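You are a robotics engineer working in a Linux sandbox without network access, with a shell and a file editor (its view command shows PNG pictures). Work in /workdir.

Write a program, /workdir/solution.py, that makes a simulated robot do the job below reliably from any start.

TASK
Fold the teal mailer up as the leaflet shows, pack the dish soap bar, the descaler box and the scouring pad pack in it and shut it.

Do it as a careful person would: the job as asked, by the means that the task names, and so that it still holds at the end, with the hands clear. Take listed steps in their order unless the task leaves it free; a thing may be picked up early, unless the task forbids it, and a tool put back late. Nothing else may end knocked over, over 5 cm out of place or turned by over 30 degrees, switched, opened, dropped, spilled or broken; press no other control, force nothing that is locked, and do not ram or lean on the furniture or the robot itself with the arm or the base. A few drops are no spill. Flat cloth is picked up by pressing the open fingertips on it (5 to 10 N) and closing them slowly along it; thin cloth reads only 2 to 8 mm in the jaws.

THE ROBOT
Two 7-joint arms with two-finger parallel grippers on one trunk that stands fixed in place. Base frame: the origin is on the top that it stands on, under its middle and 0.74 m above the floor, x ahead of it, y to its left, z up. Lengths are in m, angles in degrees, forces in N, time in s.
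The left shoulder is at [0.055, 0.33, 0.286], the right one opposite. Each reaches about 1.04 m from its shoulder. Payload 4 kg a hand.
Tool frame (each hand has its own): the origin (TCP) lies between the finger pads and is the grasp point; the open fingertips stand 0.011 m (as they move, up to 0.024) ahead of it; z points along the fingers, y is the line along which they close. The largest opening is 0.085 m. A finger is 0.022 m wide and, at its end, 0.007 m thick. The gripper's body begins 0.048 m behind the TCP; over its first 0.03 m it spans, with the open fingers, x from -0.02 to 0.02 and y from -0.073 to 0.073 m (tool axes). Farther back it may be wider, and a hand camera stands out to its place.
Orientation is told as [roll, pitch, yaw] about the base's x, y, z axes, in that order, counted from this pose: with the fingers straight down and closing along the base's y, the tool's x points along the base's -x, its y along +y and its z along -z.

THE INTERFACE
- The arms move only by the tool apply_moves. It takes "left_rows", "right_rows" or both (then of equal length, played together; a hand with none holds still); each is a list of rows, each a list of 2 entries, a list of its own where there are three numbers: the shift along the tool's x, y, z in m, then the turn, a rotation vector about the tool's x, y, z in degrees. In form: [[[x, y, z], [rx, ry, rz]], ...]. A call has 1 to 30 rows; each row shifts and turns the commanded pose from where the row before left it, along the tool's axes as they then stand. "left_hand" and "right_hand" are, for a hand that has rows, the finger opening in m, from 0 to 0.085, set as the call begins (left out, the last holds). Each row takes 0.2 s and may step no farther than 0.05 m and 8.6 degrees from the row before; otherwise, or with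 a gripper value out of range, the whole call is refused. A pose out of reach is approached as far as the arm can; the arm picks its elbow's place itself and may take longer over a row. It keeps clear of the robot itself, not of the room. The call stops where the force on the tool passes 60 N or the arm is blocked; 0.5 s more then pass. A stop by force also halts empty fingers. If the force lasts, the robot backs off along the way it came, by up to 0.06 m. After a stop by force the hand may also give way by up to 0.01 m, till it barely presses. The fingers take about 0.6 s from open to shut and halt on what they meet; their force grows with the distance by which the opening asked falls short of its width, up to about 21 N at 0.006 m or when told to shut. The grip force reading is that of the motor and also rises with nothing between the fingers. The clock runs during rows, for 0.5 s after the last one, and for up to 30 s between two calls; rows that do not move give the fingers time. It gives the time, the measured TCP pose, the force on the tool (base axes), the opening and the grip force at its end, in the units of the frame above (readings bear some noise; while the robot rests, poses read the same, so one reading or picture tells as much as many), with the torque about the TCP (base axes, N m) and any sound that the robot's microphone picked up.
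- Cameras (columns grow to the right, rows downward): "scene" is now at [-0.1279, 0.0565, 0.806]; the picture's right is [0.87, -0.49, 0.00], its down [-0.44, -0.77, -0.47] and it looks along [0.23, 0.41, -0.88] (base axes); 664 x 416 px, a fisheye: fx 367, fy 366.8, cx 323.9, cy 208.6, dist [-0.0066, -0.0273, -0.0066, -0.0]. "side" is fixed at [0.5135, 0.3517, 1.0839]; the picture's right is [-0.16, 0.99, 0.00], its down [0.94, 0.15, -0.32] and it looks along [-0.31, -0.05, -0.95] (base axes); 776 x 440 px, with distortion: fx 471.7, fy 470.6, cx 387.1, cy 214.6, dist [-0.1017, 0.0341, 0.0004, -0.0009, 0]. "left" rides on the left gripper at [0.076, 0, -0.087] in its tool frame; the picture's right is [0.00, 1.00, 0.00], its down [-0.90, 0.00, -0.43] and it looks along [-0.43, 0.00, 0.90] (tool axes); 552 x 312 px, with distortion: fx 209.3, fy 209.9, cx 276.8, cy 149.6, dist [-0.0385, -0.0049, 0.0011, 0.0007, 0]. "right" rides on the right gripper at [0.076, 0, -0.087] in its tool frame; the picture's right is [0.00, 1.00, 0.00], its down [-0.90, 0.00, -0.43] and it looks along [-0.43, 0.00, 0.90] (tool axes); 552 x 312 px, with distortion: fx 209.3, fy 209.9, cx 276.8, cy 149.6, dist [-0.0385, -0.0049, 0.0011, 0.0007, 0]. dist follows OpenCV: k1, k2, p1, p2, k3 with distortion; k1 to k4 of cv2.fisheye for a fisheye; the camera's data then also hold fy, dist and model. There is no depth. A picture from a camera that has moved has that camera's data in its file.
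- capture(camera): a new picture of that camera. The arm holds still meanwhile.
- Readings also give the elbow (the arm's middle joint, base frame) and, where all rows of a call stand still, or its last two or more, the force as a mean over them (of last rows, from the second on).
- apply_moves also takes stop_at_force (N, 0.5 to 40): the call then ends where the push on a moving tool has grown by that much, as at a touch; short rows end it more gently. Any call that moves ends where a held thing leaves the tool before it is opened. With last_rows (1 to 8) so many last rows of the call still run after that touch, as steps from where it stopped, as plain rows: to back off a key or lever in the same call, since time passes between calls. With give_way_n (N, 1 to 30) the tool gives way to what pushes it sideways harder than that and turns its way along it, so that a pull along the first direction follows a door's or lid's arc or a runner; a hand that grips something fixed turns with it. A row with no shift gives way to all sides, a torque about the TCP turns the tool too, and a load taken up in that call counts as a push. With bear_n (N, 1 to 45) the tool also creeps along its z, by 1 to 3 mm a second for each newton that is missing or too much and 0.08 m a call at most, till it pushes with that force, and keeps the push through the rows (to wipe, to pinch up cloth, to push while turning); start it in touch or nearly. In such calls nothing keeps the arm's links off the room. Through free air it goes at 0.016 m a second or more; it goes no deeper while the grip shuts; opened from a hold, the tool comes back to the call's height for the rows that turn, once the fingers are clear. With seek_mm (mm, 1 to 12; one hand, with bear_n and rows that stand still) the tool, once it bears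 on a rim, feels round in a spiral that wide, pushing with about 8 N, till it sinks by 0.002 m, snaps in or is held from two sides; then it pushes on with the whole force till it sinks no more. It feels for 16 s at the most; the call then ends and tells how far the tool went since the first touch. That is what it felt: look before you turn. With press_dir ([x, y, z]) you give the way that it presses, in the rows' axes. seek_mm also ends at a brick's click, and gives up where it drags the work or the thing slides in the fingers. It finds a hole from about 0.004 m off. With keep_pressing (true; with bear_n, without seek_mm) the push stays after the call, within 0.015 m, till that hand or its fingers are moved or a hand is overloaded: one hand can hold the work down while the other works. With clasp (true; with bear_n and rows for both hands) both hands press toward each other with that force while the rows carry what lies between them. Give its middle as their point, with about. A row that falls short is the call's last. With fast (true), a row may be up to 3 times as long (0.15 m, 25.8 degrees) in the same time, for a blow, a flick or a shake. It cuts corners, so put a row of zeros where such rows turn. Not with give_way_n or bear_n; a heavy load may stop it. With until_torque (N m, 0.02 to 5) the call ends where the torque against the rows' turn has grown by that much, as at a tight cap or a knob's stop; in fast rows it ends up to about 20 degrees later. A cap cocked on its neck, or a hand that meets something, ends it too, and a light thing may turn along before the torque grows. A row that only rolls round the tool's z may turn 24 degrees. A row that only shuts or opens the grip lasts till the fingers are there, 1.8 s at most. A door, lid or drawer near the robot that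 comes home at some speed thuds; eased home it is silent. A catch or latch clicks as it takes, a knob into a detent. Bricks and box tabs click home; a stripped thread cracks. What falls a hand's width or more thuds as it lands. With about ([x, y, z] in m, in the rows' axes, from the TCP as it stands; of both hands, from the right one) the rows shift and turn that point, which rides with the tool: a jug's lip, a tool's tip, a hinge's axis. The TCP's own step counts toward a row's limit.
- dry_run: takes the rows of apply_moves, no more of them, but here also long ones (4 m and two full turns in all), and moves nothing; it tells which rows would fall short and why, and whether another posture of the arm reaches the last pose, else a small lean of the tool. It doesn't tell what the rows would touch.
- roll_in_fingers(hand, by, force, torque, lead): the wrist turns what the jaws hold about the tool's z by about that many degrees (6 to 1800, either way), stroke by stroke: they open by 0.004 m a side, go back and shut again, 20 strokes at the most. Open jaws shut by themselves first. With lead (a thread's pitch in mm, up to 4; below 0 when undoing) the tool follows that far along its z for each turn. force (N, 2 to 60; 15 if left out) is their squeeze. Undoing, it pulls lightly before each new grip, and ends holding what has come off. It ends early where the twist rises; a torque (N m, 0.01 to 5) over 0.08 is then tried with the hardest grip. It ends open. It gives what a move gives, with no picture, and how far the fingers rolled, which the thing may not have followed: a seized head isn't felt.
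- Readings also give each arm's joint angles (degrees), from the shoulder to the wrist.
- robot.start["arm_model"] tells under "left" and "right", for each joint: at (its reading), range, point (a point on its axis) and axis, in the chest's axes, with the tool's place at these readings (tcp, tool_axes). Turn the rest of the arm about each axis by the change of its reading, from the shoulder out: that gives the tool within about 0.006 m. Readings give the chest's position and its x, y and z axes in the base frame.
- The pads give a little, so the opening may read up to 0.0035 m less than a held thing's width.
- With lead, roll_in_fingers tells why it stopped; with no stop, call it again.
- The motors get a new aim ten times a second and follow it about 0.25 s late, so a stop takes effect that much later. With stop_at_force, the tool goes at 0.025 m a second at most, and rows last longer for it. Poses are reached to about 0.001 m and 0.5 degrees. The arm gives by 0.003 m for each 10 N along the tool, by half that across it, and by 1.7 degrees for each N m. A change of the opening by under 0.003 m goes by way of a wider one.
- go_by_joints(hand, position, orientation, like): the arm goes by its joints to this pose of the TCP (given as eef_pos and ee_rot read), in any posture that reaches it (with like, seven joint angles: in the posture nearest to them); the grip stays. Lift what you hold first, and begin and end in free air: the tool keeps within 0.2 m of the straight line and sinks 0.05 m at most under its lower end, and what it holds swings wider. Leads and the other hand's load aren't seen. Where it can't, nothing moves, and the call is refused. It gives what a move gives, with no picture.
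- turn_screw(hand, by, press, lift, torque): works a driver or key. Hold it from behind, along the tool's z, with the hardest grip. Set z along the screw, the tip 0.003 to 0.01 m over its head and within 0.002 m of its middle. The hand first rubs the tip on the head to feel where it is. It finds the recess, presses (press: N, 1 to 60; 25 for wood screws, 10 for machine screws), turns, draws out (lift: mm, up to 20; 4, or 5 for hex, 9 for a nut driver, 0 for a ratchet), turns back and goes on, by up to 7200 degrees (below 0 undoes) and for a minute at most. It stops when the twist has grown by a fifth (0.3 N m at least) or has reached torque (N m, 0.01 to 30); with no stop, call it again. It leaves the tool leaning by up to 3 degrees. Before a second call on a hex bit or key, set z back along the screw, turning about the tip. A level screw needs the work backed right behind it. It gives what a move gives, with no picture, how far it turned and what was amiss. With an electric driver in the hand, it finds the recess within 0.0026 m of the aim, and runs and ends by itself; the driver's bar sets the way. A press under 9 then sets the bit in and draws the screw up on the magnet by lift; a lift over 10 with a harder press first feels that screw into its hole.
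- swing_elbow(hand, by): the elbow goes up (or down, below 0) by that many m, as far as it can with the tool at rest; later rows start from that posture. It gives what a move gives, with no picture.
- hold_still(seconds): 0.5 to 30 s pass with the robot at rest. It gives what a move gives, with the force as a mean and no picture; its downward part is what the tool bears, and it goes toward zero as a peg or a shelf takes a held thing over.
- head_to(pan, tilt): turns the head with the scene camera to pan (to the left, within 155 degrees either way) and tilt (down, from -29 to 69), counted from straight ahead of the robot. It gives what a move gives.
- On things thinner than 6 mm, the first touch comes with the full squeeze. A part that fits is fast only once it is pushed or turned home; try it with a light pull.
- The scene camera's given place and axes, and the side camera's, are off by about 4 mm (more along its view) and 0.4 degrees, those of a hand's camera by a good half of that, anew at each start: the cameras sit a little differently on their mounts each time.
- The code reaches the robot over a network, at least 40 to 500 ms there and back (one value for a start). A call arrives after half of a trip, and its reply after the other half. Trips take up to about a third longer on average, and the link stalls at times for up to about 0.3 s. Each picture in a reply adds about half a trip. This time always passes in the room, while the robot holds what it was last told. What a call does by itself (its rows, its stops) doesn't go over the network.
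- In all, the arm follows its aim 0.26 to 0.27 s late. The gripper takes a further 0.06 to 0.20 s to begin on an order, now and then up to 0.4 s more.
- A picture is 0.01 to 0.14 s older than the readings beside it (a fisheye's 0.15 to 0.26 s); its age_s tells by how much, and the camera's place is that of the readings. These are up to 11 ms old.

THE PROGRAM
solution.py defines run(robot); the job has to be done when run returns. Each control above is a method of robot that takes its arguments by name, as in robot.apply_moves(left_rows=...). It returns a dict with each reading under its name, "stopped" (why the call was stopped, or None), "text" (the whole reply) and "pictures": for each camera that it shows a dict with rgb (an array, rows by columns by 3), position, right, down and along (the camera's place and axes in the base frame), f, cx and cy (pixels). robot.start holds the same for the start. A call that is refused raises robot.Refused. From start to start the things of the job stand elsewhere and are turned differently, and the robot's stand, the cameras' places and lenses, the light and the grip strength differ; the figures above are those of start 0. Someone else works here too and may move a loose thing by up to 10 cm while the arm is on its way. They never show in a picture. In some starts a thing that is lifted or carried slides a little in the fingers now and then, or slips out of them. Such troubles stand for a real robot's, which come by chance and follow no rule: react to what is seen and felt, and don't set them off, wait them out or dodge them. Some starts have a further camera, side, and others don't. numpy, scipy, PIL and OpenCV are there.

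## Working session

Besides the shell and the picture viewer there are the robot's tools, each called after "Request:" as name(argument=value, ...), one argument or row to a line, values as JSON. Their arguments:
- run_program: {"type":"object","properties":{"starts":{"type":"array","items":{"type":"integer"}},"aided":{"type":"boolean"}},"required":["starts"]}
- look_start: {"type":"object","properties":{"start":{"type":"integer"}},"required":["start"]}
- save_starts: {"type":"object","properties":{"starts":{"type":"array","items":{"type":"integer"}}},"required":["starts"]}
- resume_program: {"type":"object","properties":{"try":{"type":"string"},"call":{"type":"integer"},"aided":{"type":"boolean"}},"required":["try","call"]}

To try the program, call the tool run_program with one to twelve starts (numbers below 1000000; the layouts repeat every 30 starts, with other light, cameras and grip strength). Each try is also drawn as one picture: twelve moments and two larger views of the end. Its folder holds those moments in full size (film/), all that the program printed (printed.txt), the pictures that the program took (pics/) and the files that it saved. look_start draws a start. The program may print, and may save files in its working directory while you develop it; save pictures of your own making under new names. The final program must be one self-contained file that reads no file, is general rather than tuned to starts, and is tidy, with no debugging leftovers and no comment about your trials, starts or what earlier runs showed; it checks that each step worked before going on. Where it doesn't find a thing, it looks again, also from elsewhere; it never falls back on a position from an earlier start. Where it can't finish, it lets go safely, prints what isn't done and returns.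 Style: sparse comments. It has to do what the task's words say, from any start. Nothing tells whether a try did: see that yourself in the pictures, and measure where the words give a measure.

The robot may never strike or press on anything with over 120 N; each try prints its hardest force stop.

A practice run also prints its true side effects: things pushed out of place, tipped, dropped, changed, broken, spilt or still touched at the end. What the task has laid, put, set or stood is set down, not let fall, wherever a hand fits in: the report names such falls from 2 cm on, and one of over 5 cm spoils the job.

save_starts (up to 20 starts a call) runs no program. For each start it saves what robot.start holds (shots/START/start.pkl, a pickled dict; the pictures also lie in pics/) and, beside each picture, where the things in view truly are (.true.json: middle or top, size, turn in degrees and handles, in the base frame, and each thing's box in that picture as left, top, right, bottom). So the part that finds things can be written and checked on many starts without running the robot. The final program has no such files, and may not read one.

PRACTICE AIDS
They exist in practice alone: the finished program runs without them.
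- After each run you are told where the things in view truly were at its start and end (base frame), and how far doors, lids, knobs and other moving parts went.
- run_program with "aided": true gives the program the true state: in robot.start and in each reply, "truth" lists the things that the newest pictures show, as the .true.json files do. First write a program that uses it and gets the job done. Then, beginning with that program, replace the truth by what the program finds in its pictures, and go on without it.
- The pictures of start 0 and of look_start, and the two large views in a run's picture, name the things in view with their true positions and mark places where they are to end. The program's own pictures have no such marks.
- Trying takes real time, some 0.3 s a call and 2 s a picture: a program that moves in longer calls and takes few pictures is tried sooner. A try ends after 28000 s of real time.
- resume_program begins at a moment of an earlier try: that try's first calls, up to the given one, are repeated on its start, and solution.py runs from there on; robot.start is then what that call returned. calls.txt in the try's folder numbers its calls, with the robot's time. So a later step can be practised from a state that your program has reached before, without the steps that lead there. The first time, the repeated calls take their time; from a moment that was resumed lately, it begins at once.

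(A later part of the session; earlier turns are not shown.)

```bash
cd /workdir; cat src/a_core.py
```

```text
"""Folds the teal mailer, packs the three goods into it and shuts it."""
from collections import namedtuple

import cv2
import numpy as np
from scipy.ndimage import uniform_filter1d
from scipy.spatial import cKDTree
from scipy.spatial.transform import Rotation

HANDS = ("left", "right")
ORIGIN = (0, 0, 0)
UP = np.array([0.0, 0.0, 1.0])
DOWNWARD = np.diag([-1.0, 1.0, -1.0])
TIP = 0.024


class Trouble(Exception):
    """A step could not be done."""


class NoRoom(Trouble):
    pass


def sin(a):
    return np.sin(np.radians(a))


def cos(a):
    return np.cos(np.radians(a))


def wrap(a):
    return (a + 180) % 360 - 180


def heading(v):
    return np.degrees(np.arctan2(v[..., 1], v[..., 0]))


def norm(v):
    return np.linalg.norm(v, axis=-1)


def unit(v):
    v = np.asarray(v, float)
    return v / np.maximum(norm(v), 1e-12)[..., None]


def vec(*parts):
    return np.stack(np.broadcast_arrays(*parts), -1).astype(float)


def rot(vector):
    vector = np.asarray(vector, float)
    return Rotation.from_rotvec(vector.reshape(-1, 3), degrees=True).as_matrix().reshape(*vector.shape, 3)


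def frame(origin, axes=np.eye(3)):
    origin = np.asarray(origin, float)
    T = np.zeros(np.broadcast_shapes(origin.shape[:-1], axes.shape[:-2]) + (4, 4))
    T[..., :3, :3], T[..., :3, 3], T[..., 3, 3] = axes, origin, 1
    return T


def lying(place):
    place = np.asarray(place, float)
    return frame(place * [1, 1, 0], rot(place * [0, 0, 1]))


def apply(T, points):
    return np.asarray(points) @ np.swapaxes(T[..., :3, :3], -1, -2) + T[..., None, :3, 3]


def turn_between(a, b):
    return Rotation.from_matrix(a[:3, :3].T @ b[:3, :3]).as_rotvec(degrees=True)


def between(a, b, step, angle=6):
    shift, turn = (b - a)[:3, 3], turn_between(a, b)
    n = int(np.ceil(max(norm(shift) / step, norm(turn) / angle, 1)))
    t = np.arange(1, n + 1)[:, None] / n
    return frame(a[:3, 3] + shift * t, a[:3, :3] @ rot(turn * t))


def hand_at(point, lean=(0, 0), camera=0, by=(0, 0, TIP)):
    """The pose with the tool's point `by` on a point (mm), the wrist leaning so and the camera on that side."""
    lean = np.asarray(lean, float)
    R = rot(vec(-lean[..., 1], lean[..., 0], 0)) @ rot(vec(0, 0, np.add(camera, 180))) @ DOWNWARD
    return frame(np.asarray(point) / 1000 - R @ by, R)


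def poke(point, normal, lean, camera):
    """The pose in which the shut fingertips touch a face with this outward normal."""
    pose = hand_at(point, lean, camera)
    return frame(normal * (np.abs(normal @ pose[:3, :2]) @ [0.011, 0.0065])) @ pose


def other(hand):
    return HANDS[hand == "left"]


# ---------------------------------------------------------------- the mailer
# Flat blank in mm: u to the right, v towards the lid. name: parent, hinge point, hinge axis, outline.

def blank():
    def mirrored(*half):
        return [*half] + [(-u, v) for u, v in half[::-1]]

    panels = {
        "base": (None, (0, 0), (1, 0), mirrored((93.4, -52.5), (93.4, 52.5))),
        "front": ("base", (0, -52.5), (-1, 0), mirrored((5, -116), (11, -125), (90, -125), (90, -52.5))),
        "back": ("base", (0, 52.5), (1, 0), mirrored((90, 52.5), (90, 125))),
        "lid": ("back", (0, 125), (1, 0), mirrored((82, 125), (82, 227))),
        "tuck": ("lid", (0, 227), (1, 0), mirrored((77, 227), (77, 283), (64, 296))),
    }
    ear = [(90, 56), (136.6, 56), (136.6, 107), (113, 121.5), (90, 121.5)]
    halves = {
        "front ear": ("front", 90, [(u, -v) for u, v in ear[::-1]]),
        "back ear": ("back", 90, ear),
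        "wing": ("lid", 82, [(82, 128), (120, 143), (144.5, 171), (144.5, 199), (82, 222)]),
        "side": ("base", 93.4, [(93.4, -53.5), (166.3, -53.5), (166.3, 53.5), (93.4, 53.5)]),
        "top": ("side", 166.3, [(166.3, -50), (173.1, -50), (173.1, 50), (166.3, 50)]),
        "inner": ("top", 173.1, [(173.1, -49), (243, -46.5), (243, 46.5), (173.1, 49)]),
    }
    for s in (1, -1):
        for name, (parent, hinge, outline) in halves.items():
            panels[name, s] = ((parent, s) if parent in halves else parent, (s * hinge, 0), (0, -s),
                               [(s * u, v) for u, v in outline[::s]])
    return panels


def scatter(outline, step=18):
    corners = np.array(outline, np.float32)
    rim = [a + (b - a) * t for a, b in zip(corners, np.roll(corners, -1, 0))
           for t in np.arange(0, 1, 1 / np.ceil(norm(b - a) / step))]
    (u0, v0), (u1, v1) = corners.min(0), corners.max(0)
    inside = [(u, v) for u in np.arange(u0, u1, step) for v in np.arange(v0, v1, step)
              if cv2.pointPolygonTest(corners, (float(u), float(v)), True) > step / 3]
    return np.array(rim + inside)


def rim(corners):
    points = np.vstack(np.linspace(corners, np.roll(corners, -1, 0), 24 // len(corners), False, axis=1))
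    return points[np.arange(24).clip(0, len(points) - 1)]


PANELS = blank()
SPOTS = {name: scatter(panel[3]) for name, panel in PANELS.items()}
HINGES, AXES = (np.array([(*panel[i], 0) for panel in PANELS.values()]) for i in (1, 2))
RIMS = np.array([vec(*rim(panel[3]).T, 0) for panel in PANELS.values()]) / 1000


class Mailer:
    """Where the mailer lies, how far each crease is bent, and the angle and slack to expect of it."""

    def __init__(self, place, folds=None, expected=None):
        self.place = np.array(place, float)
        self.folds, self.expected = dict.fromkeys(PANELS, 0.0) | (folds or {}), expected or {}
        self.frame = lying(self.place)
        self.axes = self.frame[:3, :3]

    def bent(self, folds, slack=5):
        return Mailer(self.place, self.folds | folds, self.expected | {name: (folds[name], slack) for name in folds})

    def moved(self, place):
        return Mailer(place, self.folds, self.expected)

    def at(self, u, v, z):
        return self.frame[:3, 3] + self.axes @ [u, v, z] / 1000

    def local(self, point):
        return (point - self.frame[:3, 3]) @ self.axes * 1000

    def frames(self):
        frames = {None: self.frame @ frame(0.0015 * UP)}
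        bends = frame(HINGES / 1000, rot(AXES * [[self.folds[name]] for name in PANELS])) @ frame(-HINGES / 1000)
        for name, bend in zip(PANELS, bends):
            frames[name] = frames[PANELS[name][0]] @ bend
        return frames

    def faces(self, eye):
        frames = np.array([*self.frames().values()][1:])
        facing = np.sign(((eye - frames[:, :3, 3]) * frames[:, :3, 2]).sum(-1))
        return apply(frames, RIMS + 0.0015 * facing[:, None, None] * UP)

    def cloud(self, names=PANELS, above=0.008):
        frames = self.frames()
        points = np.vstack([apply(frames[n], vec(*SPOTS[n].T, 0) / 1000) for n in names])
        return points[points[:, 2] > above]

    def distance(self, place):
        return norm((self.place - place)[..., :2]) + 0.002 * np.abs(wrap(self.place[2] - place[..., 2]))


GOODS = {"dish soap bar": (0.085, 0.046, 0.017), "descaler box": (0.095, 0.045, 0.016), "scouring pad pack": (0.09, 0.048, 0.016)}
SQUARE = [(-0.5, -0.5), (0.5, -0.5), (0.5, 0.5), (-0.5, 0.5)]
BLOCK = np.array([rim([(*a, 1) for a in SQUARE])]
                 + [rim([(*a, 0), (*b, 0), (*b, 1), (*a, 1)]) for a, b in zip(SQUARE, np.roll(SQUARE, 1, 0))])


class Thing:
    """A block that lies on the table."""

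    def __init__(self, place, size):
        self.place, self.size, self.frame = np.array(place, float), np.array(size, float), lying(place)

    def moved(self, place):
        return Thing(place, self.size)

    def faces(self, eye):
        return apply(self.frame, BLOCK * self.size)

    def cloud(self):
        spots = vec(*np.meshgrid(np.linspace(-0.5, 0.5, 9), np.linspace(-0.5, 0.5, 5), [0.1, 1])).reshape(-1, 3)
        return apply(self.frame, spots * self.size)


# ---------------------------------------------------------------- the arms, as chains of spheres

SHOULDER = {"left": np.array([0.06, 0.33, 0.286]), "right": np.array([0.06, -0.33, 0.286])}
UPPER_ARM, FOREARM, WRIST = 0.421, 0.314, 0.31
SENSE = {"left": np.ones(7), "right": np.array([-1, 1, -1, 1, -1, 1, -1])}
STOPS = np.array([165, 120, 165, 141, 165, 112, 165])
HAND = np.array([[0, 0, 0.014, 0.011], [0, 0, -0.008, 0.014], [0, 0.015, -0.035, 0.02], [0, -0.015, -0.035, 0.02],
                 [0, 0.045, -0.07, 0.026], [0, -0.045, -0.07, 0.026], [0, 0, -0.085, 0.04], [0.078, 0, -0.1, 0.034],
                 [0.05, 0, -0.18, 0.04]] + [[0, 0, -z, 0.047] for z in (0.12, 0.17, 0.22, 0.27, WRIST)])
RADII = np.r_[HAND[:, 3], [0.05] * 9]
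COLUMNS = {"left": (0.06, 0.33, 0, 0.27, 0.048), "right": (0.06, -0.33, 0, 0.27, 0.048),
           "foot": (0, 0, 0, 0.08, 0.05), "mast": (-0.02, 0, 0, 0.75, 0.04), "head": (0, 0, 0.82, 0.82, 0.13)}


def clearance(centres, spheres):
    """For each pose, the gap between the arm's spheres and other spheres."""
    square = (centres ** 2).sum(-1)[..., None] - 2 * centres @ np.swapaxes(spheres[..., :3], -1, -2)
    square += (spheres[..., None, :, :3] ** 2).sum(-1)
    gaps = (np.sqrt(np.maximum(square, 0)) - spheres[..., None, :, 3]).min(-1)
    return (gaps - RADII[:centres.shape[-2]]).min(-1)


def gaps_to_points(centres, points):
    return np.minimum(cKDTree(points).query(centres, distance_upper_bound=0.25)[0], 0.25) - RADII[:centres.shape[-2]]


def clearance_to_points(centres, points, first=0):
    return gaps_to_points(centres, points)[..., first:].min(-1)


def posture(hand, path):
    """Joint angles along a path, with the elbow up and the wrist flipped only where it would near its stops."""
    R = path[..., :3, :3]
    to_wrist = path[..., :3, 3] - WRIST * R[..., 2] - SHOULDER[hand]
    reach = np.clip(norm(to_wrist), 0.11, 0.734)
    pan = heading(to_wrist)
    bend = np.degrees(np.arccos((reach ** 2 - UPPER_ARM ** 2 - FOREARM ** 2) / (2 * UPPER_ARM * FOREARM)))
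    dip = np.degrees(np.arccos(unit(to_wrist)[..., 2]) - np.arcsin(FOREARM * sin(bend) / reach))
    fore, across = vec(cos(pan) * sin(dip + bend), sin(pan) * sin(dip + bend), cos(dip + bend)), vec(-sin(pan), cos(pan), 0)
    M = np.stack([np.cross(across, fore), across, fore], -2) @ R
    raw = heading(M[..., :, 2])
    twist = np.unwrap(raw, period=180)
    roll = np.unwrap(raw - twist - heading(M[..., 2, :]), period=360)
    nod = np.degrees(np.arccos(np.clip(M[..., 2, 2], -1, 1))) * cos(twist - raw)

    def centred(a):
        return a - 360 * np.round((a.max(-1) + a.min(-1)) / 720)[..., None]

    one, two = (vec(-pan, dip, 0, bend, centred(twist + flip), nod * cos(flip), centred(roll + flip)) for flip in (0, 180))
    strain = [(np.abs(q[..., 4::2]) - [20, 0]).max((-1, -2), keepdims=True, initial=150) + (q[..., -1:, 5:6] < 0) for q in (one, two)]
    return np.where(strain[0] <= strain[1], one, two)


def arm_centres(hand, pose, elbow):
    grip = apply(pose, HAND[:, :3])
    wrist = grip[..., -1, :]
    links = ([wrist + (elbow - wrist) * t for t in (0.2, 0.4, 0.6, 0.8, 1)]
             + [elbow + (SHOULDER[hand] - elbow) * t for t in (0.15, 0.3, 0.45, 0.6)])
    return np.concatenate([grip, np.stack(links, -2)], -2)


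def forward(hand, joints):
    """The tool's pose and the elbow at these joint angles."""
    q = np.moveaxis(np.asarray(joints, float), -1, 0)
    upper = rot(vec(0, 0, -q[0])) @ rot(vec(0, q[1], 0))
    fore = upper @ rot(vec(0, 0, q[2])) @ rot(vec(0, q[3], 0))
    tool = fore @ rot(vec(0, 0, q[4])) @ rot(vec(0, q[5], 0)) @ rot(vec(0, 0, q[6] + 180))
    elbow = SHOULDER[hand] + UPPER_ARM * upper[..., 2]
    return frame(elbow + FOREARM * fore[..., 2] + WRIST * tool[..., 2], tool), elbow


def arm_at(hand, joints):
    return arm_centres(hand, *forward(hand, joints))


def own_room(hand, centres):
    x, y, z = np.moveaxis(centres, -1, 0).astype(np.float32, order="C")
    gaps = [(z - RADII)[..., 4:].min(-1) + 0.01]
    for name, (a, b, low, high, radius) in COLUMNS.items():
        if name == other(hand):
            high, radius = high + 0.13, radius + 0.03
        gap = np.sqrt((x - a) ** 2 + (y - b) ** 2 + (z - z.clip(low, high)) ** 2) - RADII
        gaps.append(gap[..., :len(HAND) if name == hand else None].min(-1) - radius)
    return np.min(gaps, 0)


def arm_shape(hand, path):
    """Sphere centres of the arm along a path, and how much room (m) it has to its limits in each pose."""
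    q = posture(hand, path)
    elbow = SHOULDER[hand] + UPPER_ARM * vec(cos(q[..., 0]) * sin(q[..., 1]), -sin(q[..., 0]) * sin(q[..., 1]), cos(q[..., 1]))
    centres = arm_centres(hand, path, elbow)
    reach = norm(centres[..., len(HAND) - 1, :] - SHOULDER[hand])
    spare = ([185, 115, 165] - np.abs(q[..., 4:])).min(-1)
    return centres, np.min([reach - 0.25, 0.725 - reach, spare * 0.002, own_room(hand, centres)], 0)


def as_spheres(centres):
    return vec(*np.moveaxis(centres, -1, 0), RADII[:centres.shape[-2]])


class Arms:
    """Moves the two arms by absolute poses."""

    def __init__(self, robot):
        self.robot, self.reading, self.clicks, self.barred = robot, robot.start, 0, []
        self.aim = {hand: self.pose(hand) for hand in HANDS}
        self.asked = {hand: self.opening(hand) for hand in HANDS}

    def pose(self, hand):
        R = Rotation.from_euler("xyz", self.reading[hand + "_ee_rot"], degrees=True).as_matrix()
        return frame(self.reading[hand + "_eef_pos"], R @ DOWNWARD)

    def joints(self, hand):
        return SENSE[hand] * self.reading[hand + "_joint angles"]

    def spheres(self, hand):
        return as_spheres(arm_centres(hand, self.pose(hand), np.array(self.reading[hand + "_elbow"])))

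    def force(self, hand):
        return np.array(self.reading.get(hand + "_mean force", self.reading[hand + "_wrist_force"]))

    def opening(self, hand):
        return self.reading[hand + "_gripper_width"]

    def holds(self, hand):
        return self.opening(hand) > self.asked[hand] + 0.0015

    def shape(self, hand, path):
        """As arm_shape, with no room near a pose at which this arm has fallen short."""
        centres, room = arm_shape(hand, path)
        for pose in (pose for arm, pose in self.barred if arm == hand):
            room = np.minimum(room, norm(centres[..., :len(HAND), :] - apply(pose, HAND[:, :3])).max(-1) - 0.05)
        return centres, room

    def play(self, hand, path, grip=None, **options):
        """Plays one pose a row. Tells whether it ran to the end."""
        holding = self.holds(hand) and self.asked[hand] == 0 and grip is None
        if grip is not None:
            self.asked[hand] = options[hand + "_hand"] = float(grip)
        while len(path):
            part = np.array(path[:30])
            rows = [[((b - a)[:3, 3] @ a[:3, :3]).tolist(), turn_between(a, b).tolist()]
                    for a, b in zip([self.aim[hand], *part], part)]
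            try:
                self.reading = self.robot.apply_moves(**{hand + "_rows": rows}, **options)
            except self.robot.Refused as refusal:
                raise Trouble(str(refusal)) from None
            self.clicks += self.reading["text"].count("click")
            options.pop(hand + "_hand", None)
            stopped, pose = self.reading["stopped"], self.pose(hand)
            off = max(norm((pose - part[-1])[:3, 3]), 0.002 * norm(turn_between(pose, part[-1])))
            short = off > 0.012 and "out of reach" in self.reading["text"]
            adrift = off > 0.0045 and norm(self.force(hand)) < 3
            self.aim[hand] = pose if stopped or short or adrift or "bear_n" in options else part[-1]
            if not stopped:
                if short:
                    self.barred.append((hand, pose))
                    raise Trouble(f"the {hand} arm fell short of its aim")
                path = path[30:]
            elif "left the tool" in stopped and not holding:
                path = path[norm((part - pose)[:, :3, 3]).argmin() + 1:]
            elif "as much as was asked" in stopped:
                return False
            else:
                raise Trouble(stopped)
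        return True

    def follow(self, hand, stations, step=0.012, angle=6, grip=None, **options):
        stations = [self.aim[hand]] + list(stations)
        path = [pose for a, b in zip(stations, stations[1:]) for pose in between(a, b, step, angle)]
        return self.play(hand, path, grip, **options)

    def shift(self, hand, by, step=0.012, **options):
        return self.follow(hand, [frame(by) @ self.aim[hand]], step, **options)

    def back_off(self, hand, distance):
        self.shift(hand, -distance * self.aim[hand][:3, 2], 0.02)

    def wait(self, hand, rows=4, grip=None, **options):
        self.play(hand, [self.aim[hand]] * rows, grip, **options)

    def feel(self, hand, by, force=3, step=0.001):
        """Tells whether the hand touched something on this way."""
        return not self.shift(hand, by, step, stop_at_force=force)

    def swing(self, hand, joints, pose=None, splits=2):
        """Goes by the joints; a refused leg is halved, and at last followed in rows."""
        pose = forward(hand, joints)[0] if pose is None else pose
        angles = Rotation.from_matrix(pose[:3, :3] @ DOWNWARD).as_euler("xyz", degrees=True)
        try:
            self.reading = self.robot.go_by_joints(hand=hand, position=pose[:3, 3].tolist(),
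                                                   orientation=angles.tolist(), like=(SENSE[hand] * joints).tolist())
        except self.robot.Refused:
            if not splits:
                return self.follow(hand, [*forward(hand, np.linspace(self.joints(hand), joints, 6))[0][1:-1], pose], 0.03, 8)
            self.swing(hand, (self.joints(hand) + joints) / 2, None, splits - 1)
            return self.swing(hand, joints, pose, splits - 1)
        self.aim[hand] = self.pose(hand) if self.reading["stopped"] else pose
        if self.reading["stopped"]:
            raise Trouble(self.reading["stopped"])

    def gaps(self, hand, centres, points):
        return np.stack([clearance(centres, self.spheres(other(hand))), clearance_to_points(centres, points),
                         centres[..., 0, 2] - 0.03, own_room(hand, centres) + 0.015], -1)

    def way_out(self, hand, pose, points):
        """A pose in free air that a straight move joins to this one."""
        ways = unit([UP, -pose[:3, 2]] + [[cos(a), sin(a), z] for a in range(0, 360, 30) for z in (0.25, 1, 2.5)])
        lengths = np.arange(0, 0.2, 0.015)
        poses = frame(ways[:, None] * lengths[:, None]) @ pose
        centres, room = arm_shape(hand, poses)
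        gaps = np.minimum(np.concatenate([self.gaps(hand, centres, points), gaps_to_points(centres, points), room[..., None] + 0.06], -1), 0.07)
        squeeze = np.maximum.accumulate(np.maximum(np.minimum(gaps[:, :1], 0.02) - gaps, 0).max(-1), 1)
        return poses.reshape(-1, 4, 4)[np.argmax(gaps.min(-1) - 5 * squeeze - 0.05 * lengths)]

    def ease(self, hand):
        """Takes a downward push off."""
        for _ in range(4):
            push = self.force(hand)[2]
            if push < 4:
                break
            self.aim[hand] = self.pose(hand)
            self.shift(hand, UP * min(0.0004 * push + 0.002, 0.014), 0.007)
            self.aim[hand] = self.pose(hand)

    def leave(self, hand, points):
        self.ease(hand)
        self.follow(hand, [self.way_out(hand, self.aim[hand], points)], 0.03)

    def travel(self, hand, path, points):
        """Goes round the other arm, the mast and these points to free air before a path, in a posture that suits it."""
        self.leave(hand, points)
        if self.opening(hand) > 0.01:
            self.wait(hand, 1, 0)
        if self.opening(hand) > 0.0015:
            self.wait(hand, 3, 0)
        if self.holds(hand):
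            self.wait(hand, 3, 0.06)
            self.shift(hand, 0.06 * UP)
            raise Trouble(f"the {hand} fingers shut on something")
        entry = self.way_out(hand, path[0], points)
        start, end = self.joints(hand), posture(hand, np.array([entry, *path]))[0]
        wanted = np.minimum(self.gaps(hand, arm_at(hand, [start, end]), points).min(0) - 0.005, [0.03, 0.06, 0.03, 0.03])

        def lack(vias):
            stops = np.array([start, *vias, end])
            legs = arm_at(hand, np.linspace(stops[:-1], stops[1:], 20))
            tips = legs[..., 0, :]
            return max((wanted - self.gaps(hand, legs, points)).max(), (tips[[0, -1]].min(0) - tips)[..., 2].max() - 0.04,
                       norm(tips - np.linspace(tips[0], tips[-1], 20)).max() - 0.17)

        rng = np.random.default_rng(0)
        best = lack([]), []
        for count in (1, 2, 2, 3, 3):
            vias = np.linspace(start, end, count + 2)[1:-1]
            least = lack(vias)
            for _ in range(120):
                if best[0] <= 0:
                    break
                trial = np.clip(vias + rng.normal(0, rng.choice([4, 10, 20]), vias.shape), -STOPS, STOPS)
                least, vias = min((least, vias), (lack(trial), trial), key=lambda way: way[0])
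                best = min(best, (least, vias), key=lambda way: way[0])
        if best[0] > 0.02:
            raise Trouble(f"no free way for the {hand} arm")
        for a, b in zip([start, *best[1]], [*best[1], end]):
            line = np.linspace(a, b, 21)[1:]
            need = np.cumsum(np.abs(b - a).max() / 20 / np.interp(self.gaps(hand, arm_at(hand, line), points)[:, 1], [0.04, 0.2], [18, 90]))
            legs = int(np.ceil(need[-1]))
            for via in line[np.searchsorted(need, need[-1] * np.arange(1, legs) / legs)]:
                self.swing(hand, via)
            self.swing(hand, b, entry if b is end else None)
        self.follow(hand, [entry] * 2, 0.025)

    def approach(self, hand, pose, grip=None):
        way = (self.aim[hand] - pose)[:3, 3]
        self.follow(hand, [self.aim[hand]] * (2 if grip else 0) + [frame(way * t) @ pose for t in (0.2, 0.06, 0)], 0.025, grip=grip)
```

```bash
cd /workdir; cat src/a_sight.py
```

```text
# ---------------------------------------------------------------- seeing

HUES = {"mailer": (176, 16, 0.6), "scouring pad pack": (208, 15, 0.35), "descaler box": (138, 20, 0.35)}
CAMERAS = {"scene": (4, 4, 7, 3.2, 3.2, 3.2), "left": (2.3, 2.3, 3.5, 1.8, 1.8, 1.8), "right": (2.3, 2.3, 3.5, 1.8, 1.8, 1.8)}
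LENS = np.array([0.076, 0, -0.087])
SIZES = GOODS | {"nut": (0.026, 0.026, 0.025)}
POSTS = np.array([[0, 0, 0], [0.06, 0.33, 0], [0.06, -0.33, 0]])
TABLE, FREE_DEPTH = (0.7, 1.2, 0), 0.485
LEAFLET = rim([(-0.135, -0.7, 0), (-0.135, 0.7, 0), (-0.36, 0.7, 0.4), (-0.36, -0.7, 0.4)])[None]
WALLS = np.array([(x, np.interp(z, [0.1, 0.25], [0.62, 0.585]), z) for x in np.arange(-0.32, 0.78, 0.03) for z in np.arange(0, 0.8, 0.03)]
                 + [(-0.135 - 0.3 * z, y, z) for y in np.arange(-0.6, 0.61, 0.02) for z in np.arange(0, 0.4, 0.04)]
                 + [(x, -0.595, 0) for x in np.arange(-0.32, 0.43, 0.02)])
PITCH = 0.004
GROUND = vec(*np.meshgrid(np.arange(-0.7, 1, PITCH), np.arange(-1, 1, PITCH)), 0)


def morph(image, operation, size):
    return cv2.morphologyEx(np.float32(image), operation, np.ones((int(size) | 1,) * 2)).astype(image.dtype)


def hiding_spheres(arms, camera, hands=HANDS):
    """Spheres that hold every part of the robot which may get between a camera and the table."""
    spheres = [np.linspace((0, 0, 0.04, 0.055), (0.045, 0, 0.08, 0.038), 2), np.linspace((-0.02, 0, 0.08, 0.028), (-0.135, 0, 0.62, 0.022), 20)]
    for hand in hands:
        arm, half = arms.spheres(hand), arms.opening(hand) / 2
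        finger = np.vstack([np.linspace((0, half + 0.004, 0.014, 0.014), (0, half + 0.008, -0.014, 0.016), 3),
                            np.linspace((0, half + 0.018, -0.028, 0.021), (0, 0.045, -0.06, 0.028), 3)])
        spheres += [vec(*apply(arms.pose(hand), finger[:, :3] * [1, s, 1]).T, finger[:, 3]) for s in (1, -1)]
        spheres += [arm[[2, 3, 6]] if hand == camera else arm[2:] + [0, 0, 0, 0.01], arm[-5] + [0, 0, 0, 0.03],
                    np.linspace(arm[-1], (*SHOULDER[hand], 0.055), 5), np.linspace((*SHOULDER[hand], 0.055), (*SHOULDER[hand][:2], 0.02, 0.05), 7)]
    return np.vstack(spheres)


class View:
    """A picture, with its camera and the pixels that the robot may hide."""

    def __init__(self, camera, picture, mount, spheres):
        self.camera, self.picture, self.shape = camera, picture, picture["rgb"].shape[:2]
        self.given = frame(picture["position"], np.transpose([picture[axis] for axis in ("right", "down", "along")]))
        self.pose = self.given @ mount
        self.light = cv2.split(np.log(cv2.GaussianBlur(np.float32(picture["rgb"]), (0, 0), 0.7) + 4))
        self.hidden = self.discs(spheres) > 0

    @property
    def eye(self):
        return self.pose[:3, 3]

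    def discs(self, spheres):
        towards = spheres[:, :3] - self.eye
        across = unit(np.cross(towards, self.pose[:3, 0] + 0.01))
        turn = np.arange(0, 360, 30)[:, None, None]
        discs = spheres[:, :3] + spheres[:, 3:] * (across * cos(turn) + np.cross(unit(towards), across) * sin(turn))
        return self.draw(discs.swapaxes(0, 1)[towards @ self.pose[:3, 2] > 0])

    def project(self, points):
        picture, inside = self.picture, (points - self.pose[:3, 3]) @ self.pose[:3, :3]
        k, way = picture["dist"], unit(inside[..., :2])
        angle = np.minimum(np.arctan2(norm(inside[..., :2]), inside[..., 2]), 1.35)[..., None]
        if picture["model"] == "fisheye":
            spot = way * angle * np.polyval([*k[::-1], 1], angle ** 2)
        else:
            square = np.minimum(np.tan(angle), 1.6) ** 2
            spot = way * np.tan(angle) * np.polyval([k[1], k[0], 1], square)
            spot += square * (2 * way * (way @ [k[3], k[2]])[..., None] + [k[3], k[2]])
        return spot * [picture["f"], picture["fy"]] + [picture["cx"], picture["cy"]]

    def draw(self, faces):
        return filled(self.project(faces), self.shape)

    def likeness(self, name, table, scale):
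        """From 0 to 1, how far each pixel has a thing's colour; scale is the size of a pixel there in mm."""
        red, green, blue = self.light
        if name in HUES:
            middle, spread, least = HUES[name]
            off, vivid = np.abs(wrap(heading(vec(red - green, blue - green)) - middle)), np.hypot(red - green, blue - green)
            core = morph((off < spread) & (vivid > least), cv2.MORPH_OPEN, 1 if name == "mailer" else 3)
            return morph(morph(core, cv2.MORPH_DILATE, 5) & (off < 2.5 * spread) & (vivid > least / 2), cv2.MORPH_CLOSE, 9 / scale)
        warmth, top = red - blue, self.draw(table.faces(self.eye)) > 0
        usual = np.median(np.r_[warmth[top & ~self.hidden & (warmth > 0.15)], 0.5])
        wood = warmth > usual - 0.22
        if name == "table":
            return warmth > (usual + np.median(warmth[~top & ~self.hidden & (np.abs(warmth) < usual - 0.15)])) / 2
        if name == "nut":
            return morph((morph(green, cv2.MORPH_BLACKHAT, 70 / scale) > 0.55) & ~wood & (red - green > -0.45), cv2.MORPH_DILATE, 5)
        white = morph(np.minimum(red, blue), cv2.MORPH_CLOSE, 7 / scale)
        ground, reach = np.float32(wood & top & ~self.hidden | (red - green < -0.7)), (int(110 / scale) + 1,) * 2
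        around = cv2.blur(np.maximum(white, blue - 0.6) * ground, reach) / (cv2.blur(ground, reach) + 1e-4)
        bright = np.interp(white - np.maximum(around, morph(white, cv2.MORPH_OPEN, 85 / scale)), [0.15, 0.65], [0, 1])
        return bright * morph(np.interp(usual - warmth, [0.03, 0.15], [0, 1]) * (red - green > -0.2), cv2.MORPH_CLOSE, 9 / scale)


def filled(polygons, shape):
    image = np.zeros(shape, np.uint8)
    for polygon in np.round(16 * polygons).astype(np.int32):
        cv2.fillPoly(image, [polygon], 255, shift=4)
    return image


class Mask:
    """Where a view shows a thing's colour, and where it can tell. Covers are faces that may lie before the thing."""

    def __init__(self, view, name, near, table, covers=()):
        self.view, self.scale = view, 1000 * norm(near - view.eye) / view.picture["f"]
        seen = view.likeness(name, table, self.scale)
        blind = view.hidden | (np.max(view.light, 0) < 2.6) & (name != "nut")
        covered = view.draw(np.reshape(covers, (-1, 24, 3))) > 0
        trusted = (seen > 0.5) & (~blind | (name == "mailer")) & (name != "nut")
        self.known = ~view.draw(apply(table.frame, LEAFLET)) * (~blind & ~covered | trusted)
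        self.seen = np.uint8(self.known * seen)

    def without(self, pixels):
        self.known &= ~cv2.dilate(pixels, np.ones((5, 5)))
        self.seen &= self.known
        return self

    def cells(self, image, size):
        step = max(round(size / self.scale), 2)
        coarse = cv2.resize(image, None, fx=1 / step, fy=1 / step, interpolation=cv2.INTER_AREA)
        return cv2.GaussianBlur(np.float32(coarse) / 255, (3, 3), 0).ravel()

    def surplus(self, model, size):
        """By cells of this size (mm), how much more the model covers than the colour does."""
        faces = model.faces(self.view.eye)
        drawn = self.view.draw(faces) & self.known
        if isinstance(model, Thing):  # its sides may be too dark to show the colour
            drawn &= self.view.draw(faces[:1]) | np.maximum(self.seen, 130)
        return self.cells(cv2.subtract(drawn, self.seen, dtype=cv2.CV_16S), size)

    def from_above(self, height):
        votes = np.float32(self.seen) / 127.5 - np.float32(self.known) / 255
        return cv2.remap(votes, np.float32(self.view.project(GROUND + height * UP)), None, cv2.INTER_LINEAR)


def settle(surplus, x, slack, sizes):
    """Gauss-Newton, from coarse cells to fine ones, on numbers (mm, degrees) that stray from zero by about their slack."""
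    for i, size in enumerate(sizes):
        step, left = 0.17 * size * (-1) ** i, surplus(x, size)
        slopes = np.array([surplus(x + step * way, size) - left for way in np.eye(len(x))]) / step
        weighted = slopes * WEIGHT * size / (1 + (left / 0.3) ** 2)
        change = np.linalg.solve(weighted @ slopes.T + np.diag(slack ** -2), weighted @ left + x / slack ** 2)
        x = x - change / max(np.abs(change).max() / size, 1)
    return WEIGHT * size * (surplus(x, size) ** 2).sum() + ((x / slack) ** 2).sum(), x


WEIGHT = 1.6


def fit_mailer(mailer, masks):
    names = [name for name, (_, slack) in mailer.expected.items() if slack]
    angles, slack = np.reshape([mailer.expected[name] for name in names], (-1, 2)).T

    def varied(x):
        return Mailer(mailer.place + x[:3] / [1000, 1000, 2], mailer.folds | dict(zip(names, angles + x[3:])), mailer.expected)

    def surplus(x, size):
        model = varied(x)
        return np.concatenate([mask.surplus(model, size) for mask in masks])

    cost, x = settle(surplus, np.r_[0, 0, 0, [mailer.folds[name] for name in names] - angles], np.r_[30.0, 30, 30, slack], (40, 40, 24, 24, 14, 8, 8, 6, 6))
    return cost, varied(x)


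def fit_thing(thing, masks, sizes=(12, 8, 8, 5, 5, 4, 4), lever=1):
    def varied(x):
        return thing.moved(thing.place + x / [1000, 1000, lever])

    return varied(settle(lambda x, size: np.concatenate([mask.surplus(varied(x), size) for mask in masks]), np.zeros(3), np.full(3, 20.0), sizes)[1])


def fit_mounts(mailer, masks):
    """How each camera sits on its mount, from several views of the flat blank."""
    def mounts(x):
        return {camera: frame(off[:3] / 1000, rot(off[3:] / 8)) for camera, off in zip(CAMERAS, x[3:].reshape(-1, 6))}

    def surplus(x, size):
        model, mounted = mailer.moved(mailer.place + x[:3] / [1000, 1000, 2]), mounts(x)
        for mask in masks:
            mask.view.pose = mask.view.given @ mounted[mask.view.camera]
        return np.concatenate([mask.surplus(model, size) for mask in masks])

    return mounts(settle(surplus, np.zeros(21), np.hstack([30.0, 30, 30, *CAMERAS.values()]), (20, 12, 8, 8, 6, 6, 5, 5))[1])


def locate(model, masks, height, turns, allowed=True):
    """Tries a model all over the table. Tells how much of it shows at the best place, and the model there."""
    votes, eye = np.clip(sum(mask.from_above(height) for mask in masks), -1, 1), masks[0].view.eye
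    found = []
    for turn in turns:
        faces = model.moved((*model.place[:2], turn)).faces(eye) - eye
        shadow = ((eye + faces * (height - eye[2]) / faces[..., 2:]) - model.place)[..., :2] / PITCH
        half = int(np.abs(shadow).max()) + 6
        inside = np.float32(filled(shadow + half, (2 * half + 1,) * 2) > 0)
        around = cv2.dilate(inside, np.ones((9, 9))) - cv2.dilate(inside, np.ones((3, 3)))
        score = cv2.filter2D(votes, -1, inside, borderType=0) - cv2.filter2D(votes.clip(0), -1, around, borderType=0)
        cell = np.unravel_index(np.where(allowed, score, -np.inf).argmax(), score.shape)
        found.append((score[cell] / inside.sum(), (*GROUND[cell][:2], turn)))
    share, place = max(found)
    return share, model.moved(place)


def mismatch(model, masks):
    """The share of the model's and the colour's pixels in which they disagree."""
    drawn = [mask.view.draw(model.faces(mask.view.eye)) & mask.known for mask in masks]
    both, either = (sum(np.count_nonzero(join(image, mask.seen)) for image, mask in zip(drawn, masks)) for join in (np.minimum, np.maximum))
    return 1 - both / max(either, 1)


def evidence(thing, masks):
    """How much of a thing's top has its colour, less how much has another, summed over the views."""
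    tops = [mask.view.draw(thing.faces(None)[:1]) > 0 for mask in masks]
    return sum((2.0 * mask.seen[top] - mask.known[top]).sum() / (255 * max(top.sum(), 30)) for top, mask in zip(tops, masks))


class Watch:
    """Keeps track of what lies where."""

    def __init__(self, robot):
        self.robot, self.arms, self.mounts = robot, Arms(robot), dict.fromkeys(CAMERAS, np.eye(4))
        self.table, self.walls = Thing((-0.2, 0, 0), TABLE), np.zeros((0, 3))
        self.mailer, self.things, self.packed = Mailer(ORIGIN), {}, []

    def view(self, camera):
        picture = self.robot.capture(camera=camera)["pictures"][camera]
        return View(camera, picture, self.mounts[camera], hiding_spheres(self.arms, camera))

    def views_of(self, points):
        """Pictures from the head, and from each hand that faces these points."""
        def faces_them(hand):
            x, y, z = (apply(np.linalg.inv(self.arms.pose(hand)), points) - LENS).T
            return np.mean((np.abs(y) < 1.2 * z) & (-z < x) & (x < 0.18 * z)) > 0.3

        return [self.view(camera) for camera in ("scene", *filter(faces_them, HANDS))]

    def beyond(self, points):
        return (points - self.table.place)[..., :2] @ self.table.frame[:2, 0] - TABLE[0] / 2

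    def on_table(self, points):
        aside = np.abs((points - self.table.place)[..., :2] @ self.table.frame[:2, 1])
        return np.min([-self.beyond(points), self.beyond(points) + FREE_DEPTH, TABLE[1] / 2 - 0.005 - aside], 0)

    def find_table(self):
        def masks():
            teal, wood = (Mask(view, name, ORIGIN, self.table) for name in ("mailer", "table"))
            return [wood.without(teal.seen)]

        view = self.view("scene")
        share, table = locate(self.table, masks(), 0, range(-75, 76, 5))
        if share < 0.15:
            raise Trouble("the table is not in sight")
        self.table = table
        self.table = fit_thing(table, masks(), (40, 40, 20, 20, 10, 10), 8)
        self.walls = apply(self.table.frame, WALLS)

    def stack(self, *more):
        """The packed goods as one block."""
        return Thing(self.mailer.place, (0.048, 0.095, 0.003 + sum(GOODS[name][2] for name in (*self.packed, *more))))

    def mailer_masks(self, views, carried=()):
        covers = [thing.faces(None) for thing in (*self.things.values(), *carried, *[self.stack()][:len(self.packed)])]
        return [Mask(view, "mailer", self.mailer.at(0, 40, 30), self.table, covers) for view in views]

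    def see(self, outcomes=(), views=None, carried=()):
        """Finds the mailer, in its expected shape unless one of these outcomes fits clearly better."""
        masks = self.mailer_masks(views or self.views_of(self.mailer.cloud(above=-1)), carried)
        expected = {name: self.mailer.folds[name] for folds in outcomes for name in folds}
        guesses = [self.mailer.bent(folds, 12) for folds in [expected] + [folds for folds in outcomes if folds != expected]]

        def best(mailers):
            fits = [fit_mailer(mailer, masks) for mailer in mailers]
            return min([(0.92 * fits[0][0] - 30, fits[0][1])] + fits[1:], key=lambda fit: fit[0])[1]

        mailer = best(guesses)
        if mismatch(mailer, masks) > 0.12:
            mailer = best([mailer, best([locate(guess, masks[:1], 0.003, range(0, 360, 10))[1] for guess in guesses])])
        if mismatch(mailer, masks) > 0.3:
            raise Trouble("the mailer is not in sight")
        self.mailer = mailer.bent({name: mailer.folds[name] for name in expected})

    def thing_masks(self, name, near, views):
        raised = [[face for face in self.mailer.faces(view.eye) if face[:, 2].max() > 0.015] for view in views]
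        return [Mask(view, name, near, self.table, covers) for view, covers in zip(views, raised)]

    def find(self, name, views):
        """Looks for a thing where it was, and if it has gone, all over the table. Tells whether its place is known."""
        last = self.things.pop(name, None)
        masks = self.thing_masks(name, (last or self.mailer).frame[:3, 3], views)
        found = last and fit_thing(last, masks)
        if last and evidence(found, masks) < 0.3 and evidence(last, masks) > -0.4:
            self.things[name] = last
            return True
        if not last or evidence(found, masks) < 0.3 or norm((found.frame - last.frame)[:3, 3]) > 0.015:
            free = (self.on_table(GROUND) > 0.01) & (norm(GROUND[..., None, :] - POSTS).min(-1) > 0.06)
            found = fit_thing(locate(Thing(self.table.place, SIZES[name]), masks, 0.012, range(0, 180, 15), free)[1], masks)
        if evidence(found, masks) >= 0.3:
            self.things[name] = found
        return name in self.things

    def see_held(self, hand, name, hold):
        """How a good sits in the fingers, as the hand's pose in its frame."""
        def good(hold):
            thing = Thing(ORIGIN, GOODS[name])
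            thing.frame = self.arms.pose(hand) @ np.linalg.inv(hold)
            return thing

        mask = Mask(self.view(hand), name, self.arms.pose(hand)[:3, 3], self.table)
        hold = min(frame(vec(np.arange(-0.02, 0.02, 0.0005), 0, 0)) @ hold, key=lambda slid: norm(mask.surplus(good(slid), 1)))
        return hold, good(hold)
```

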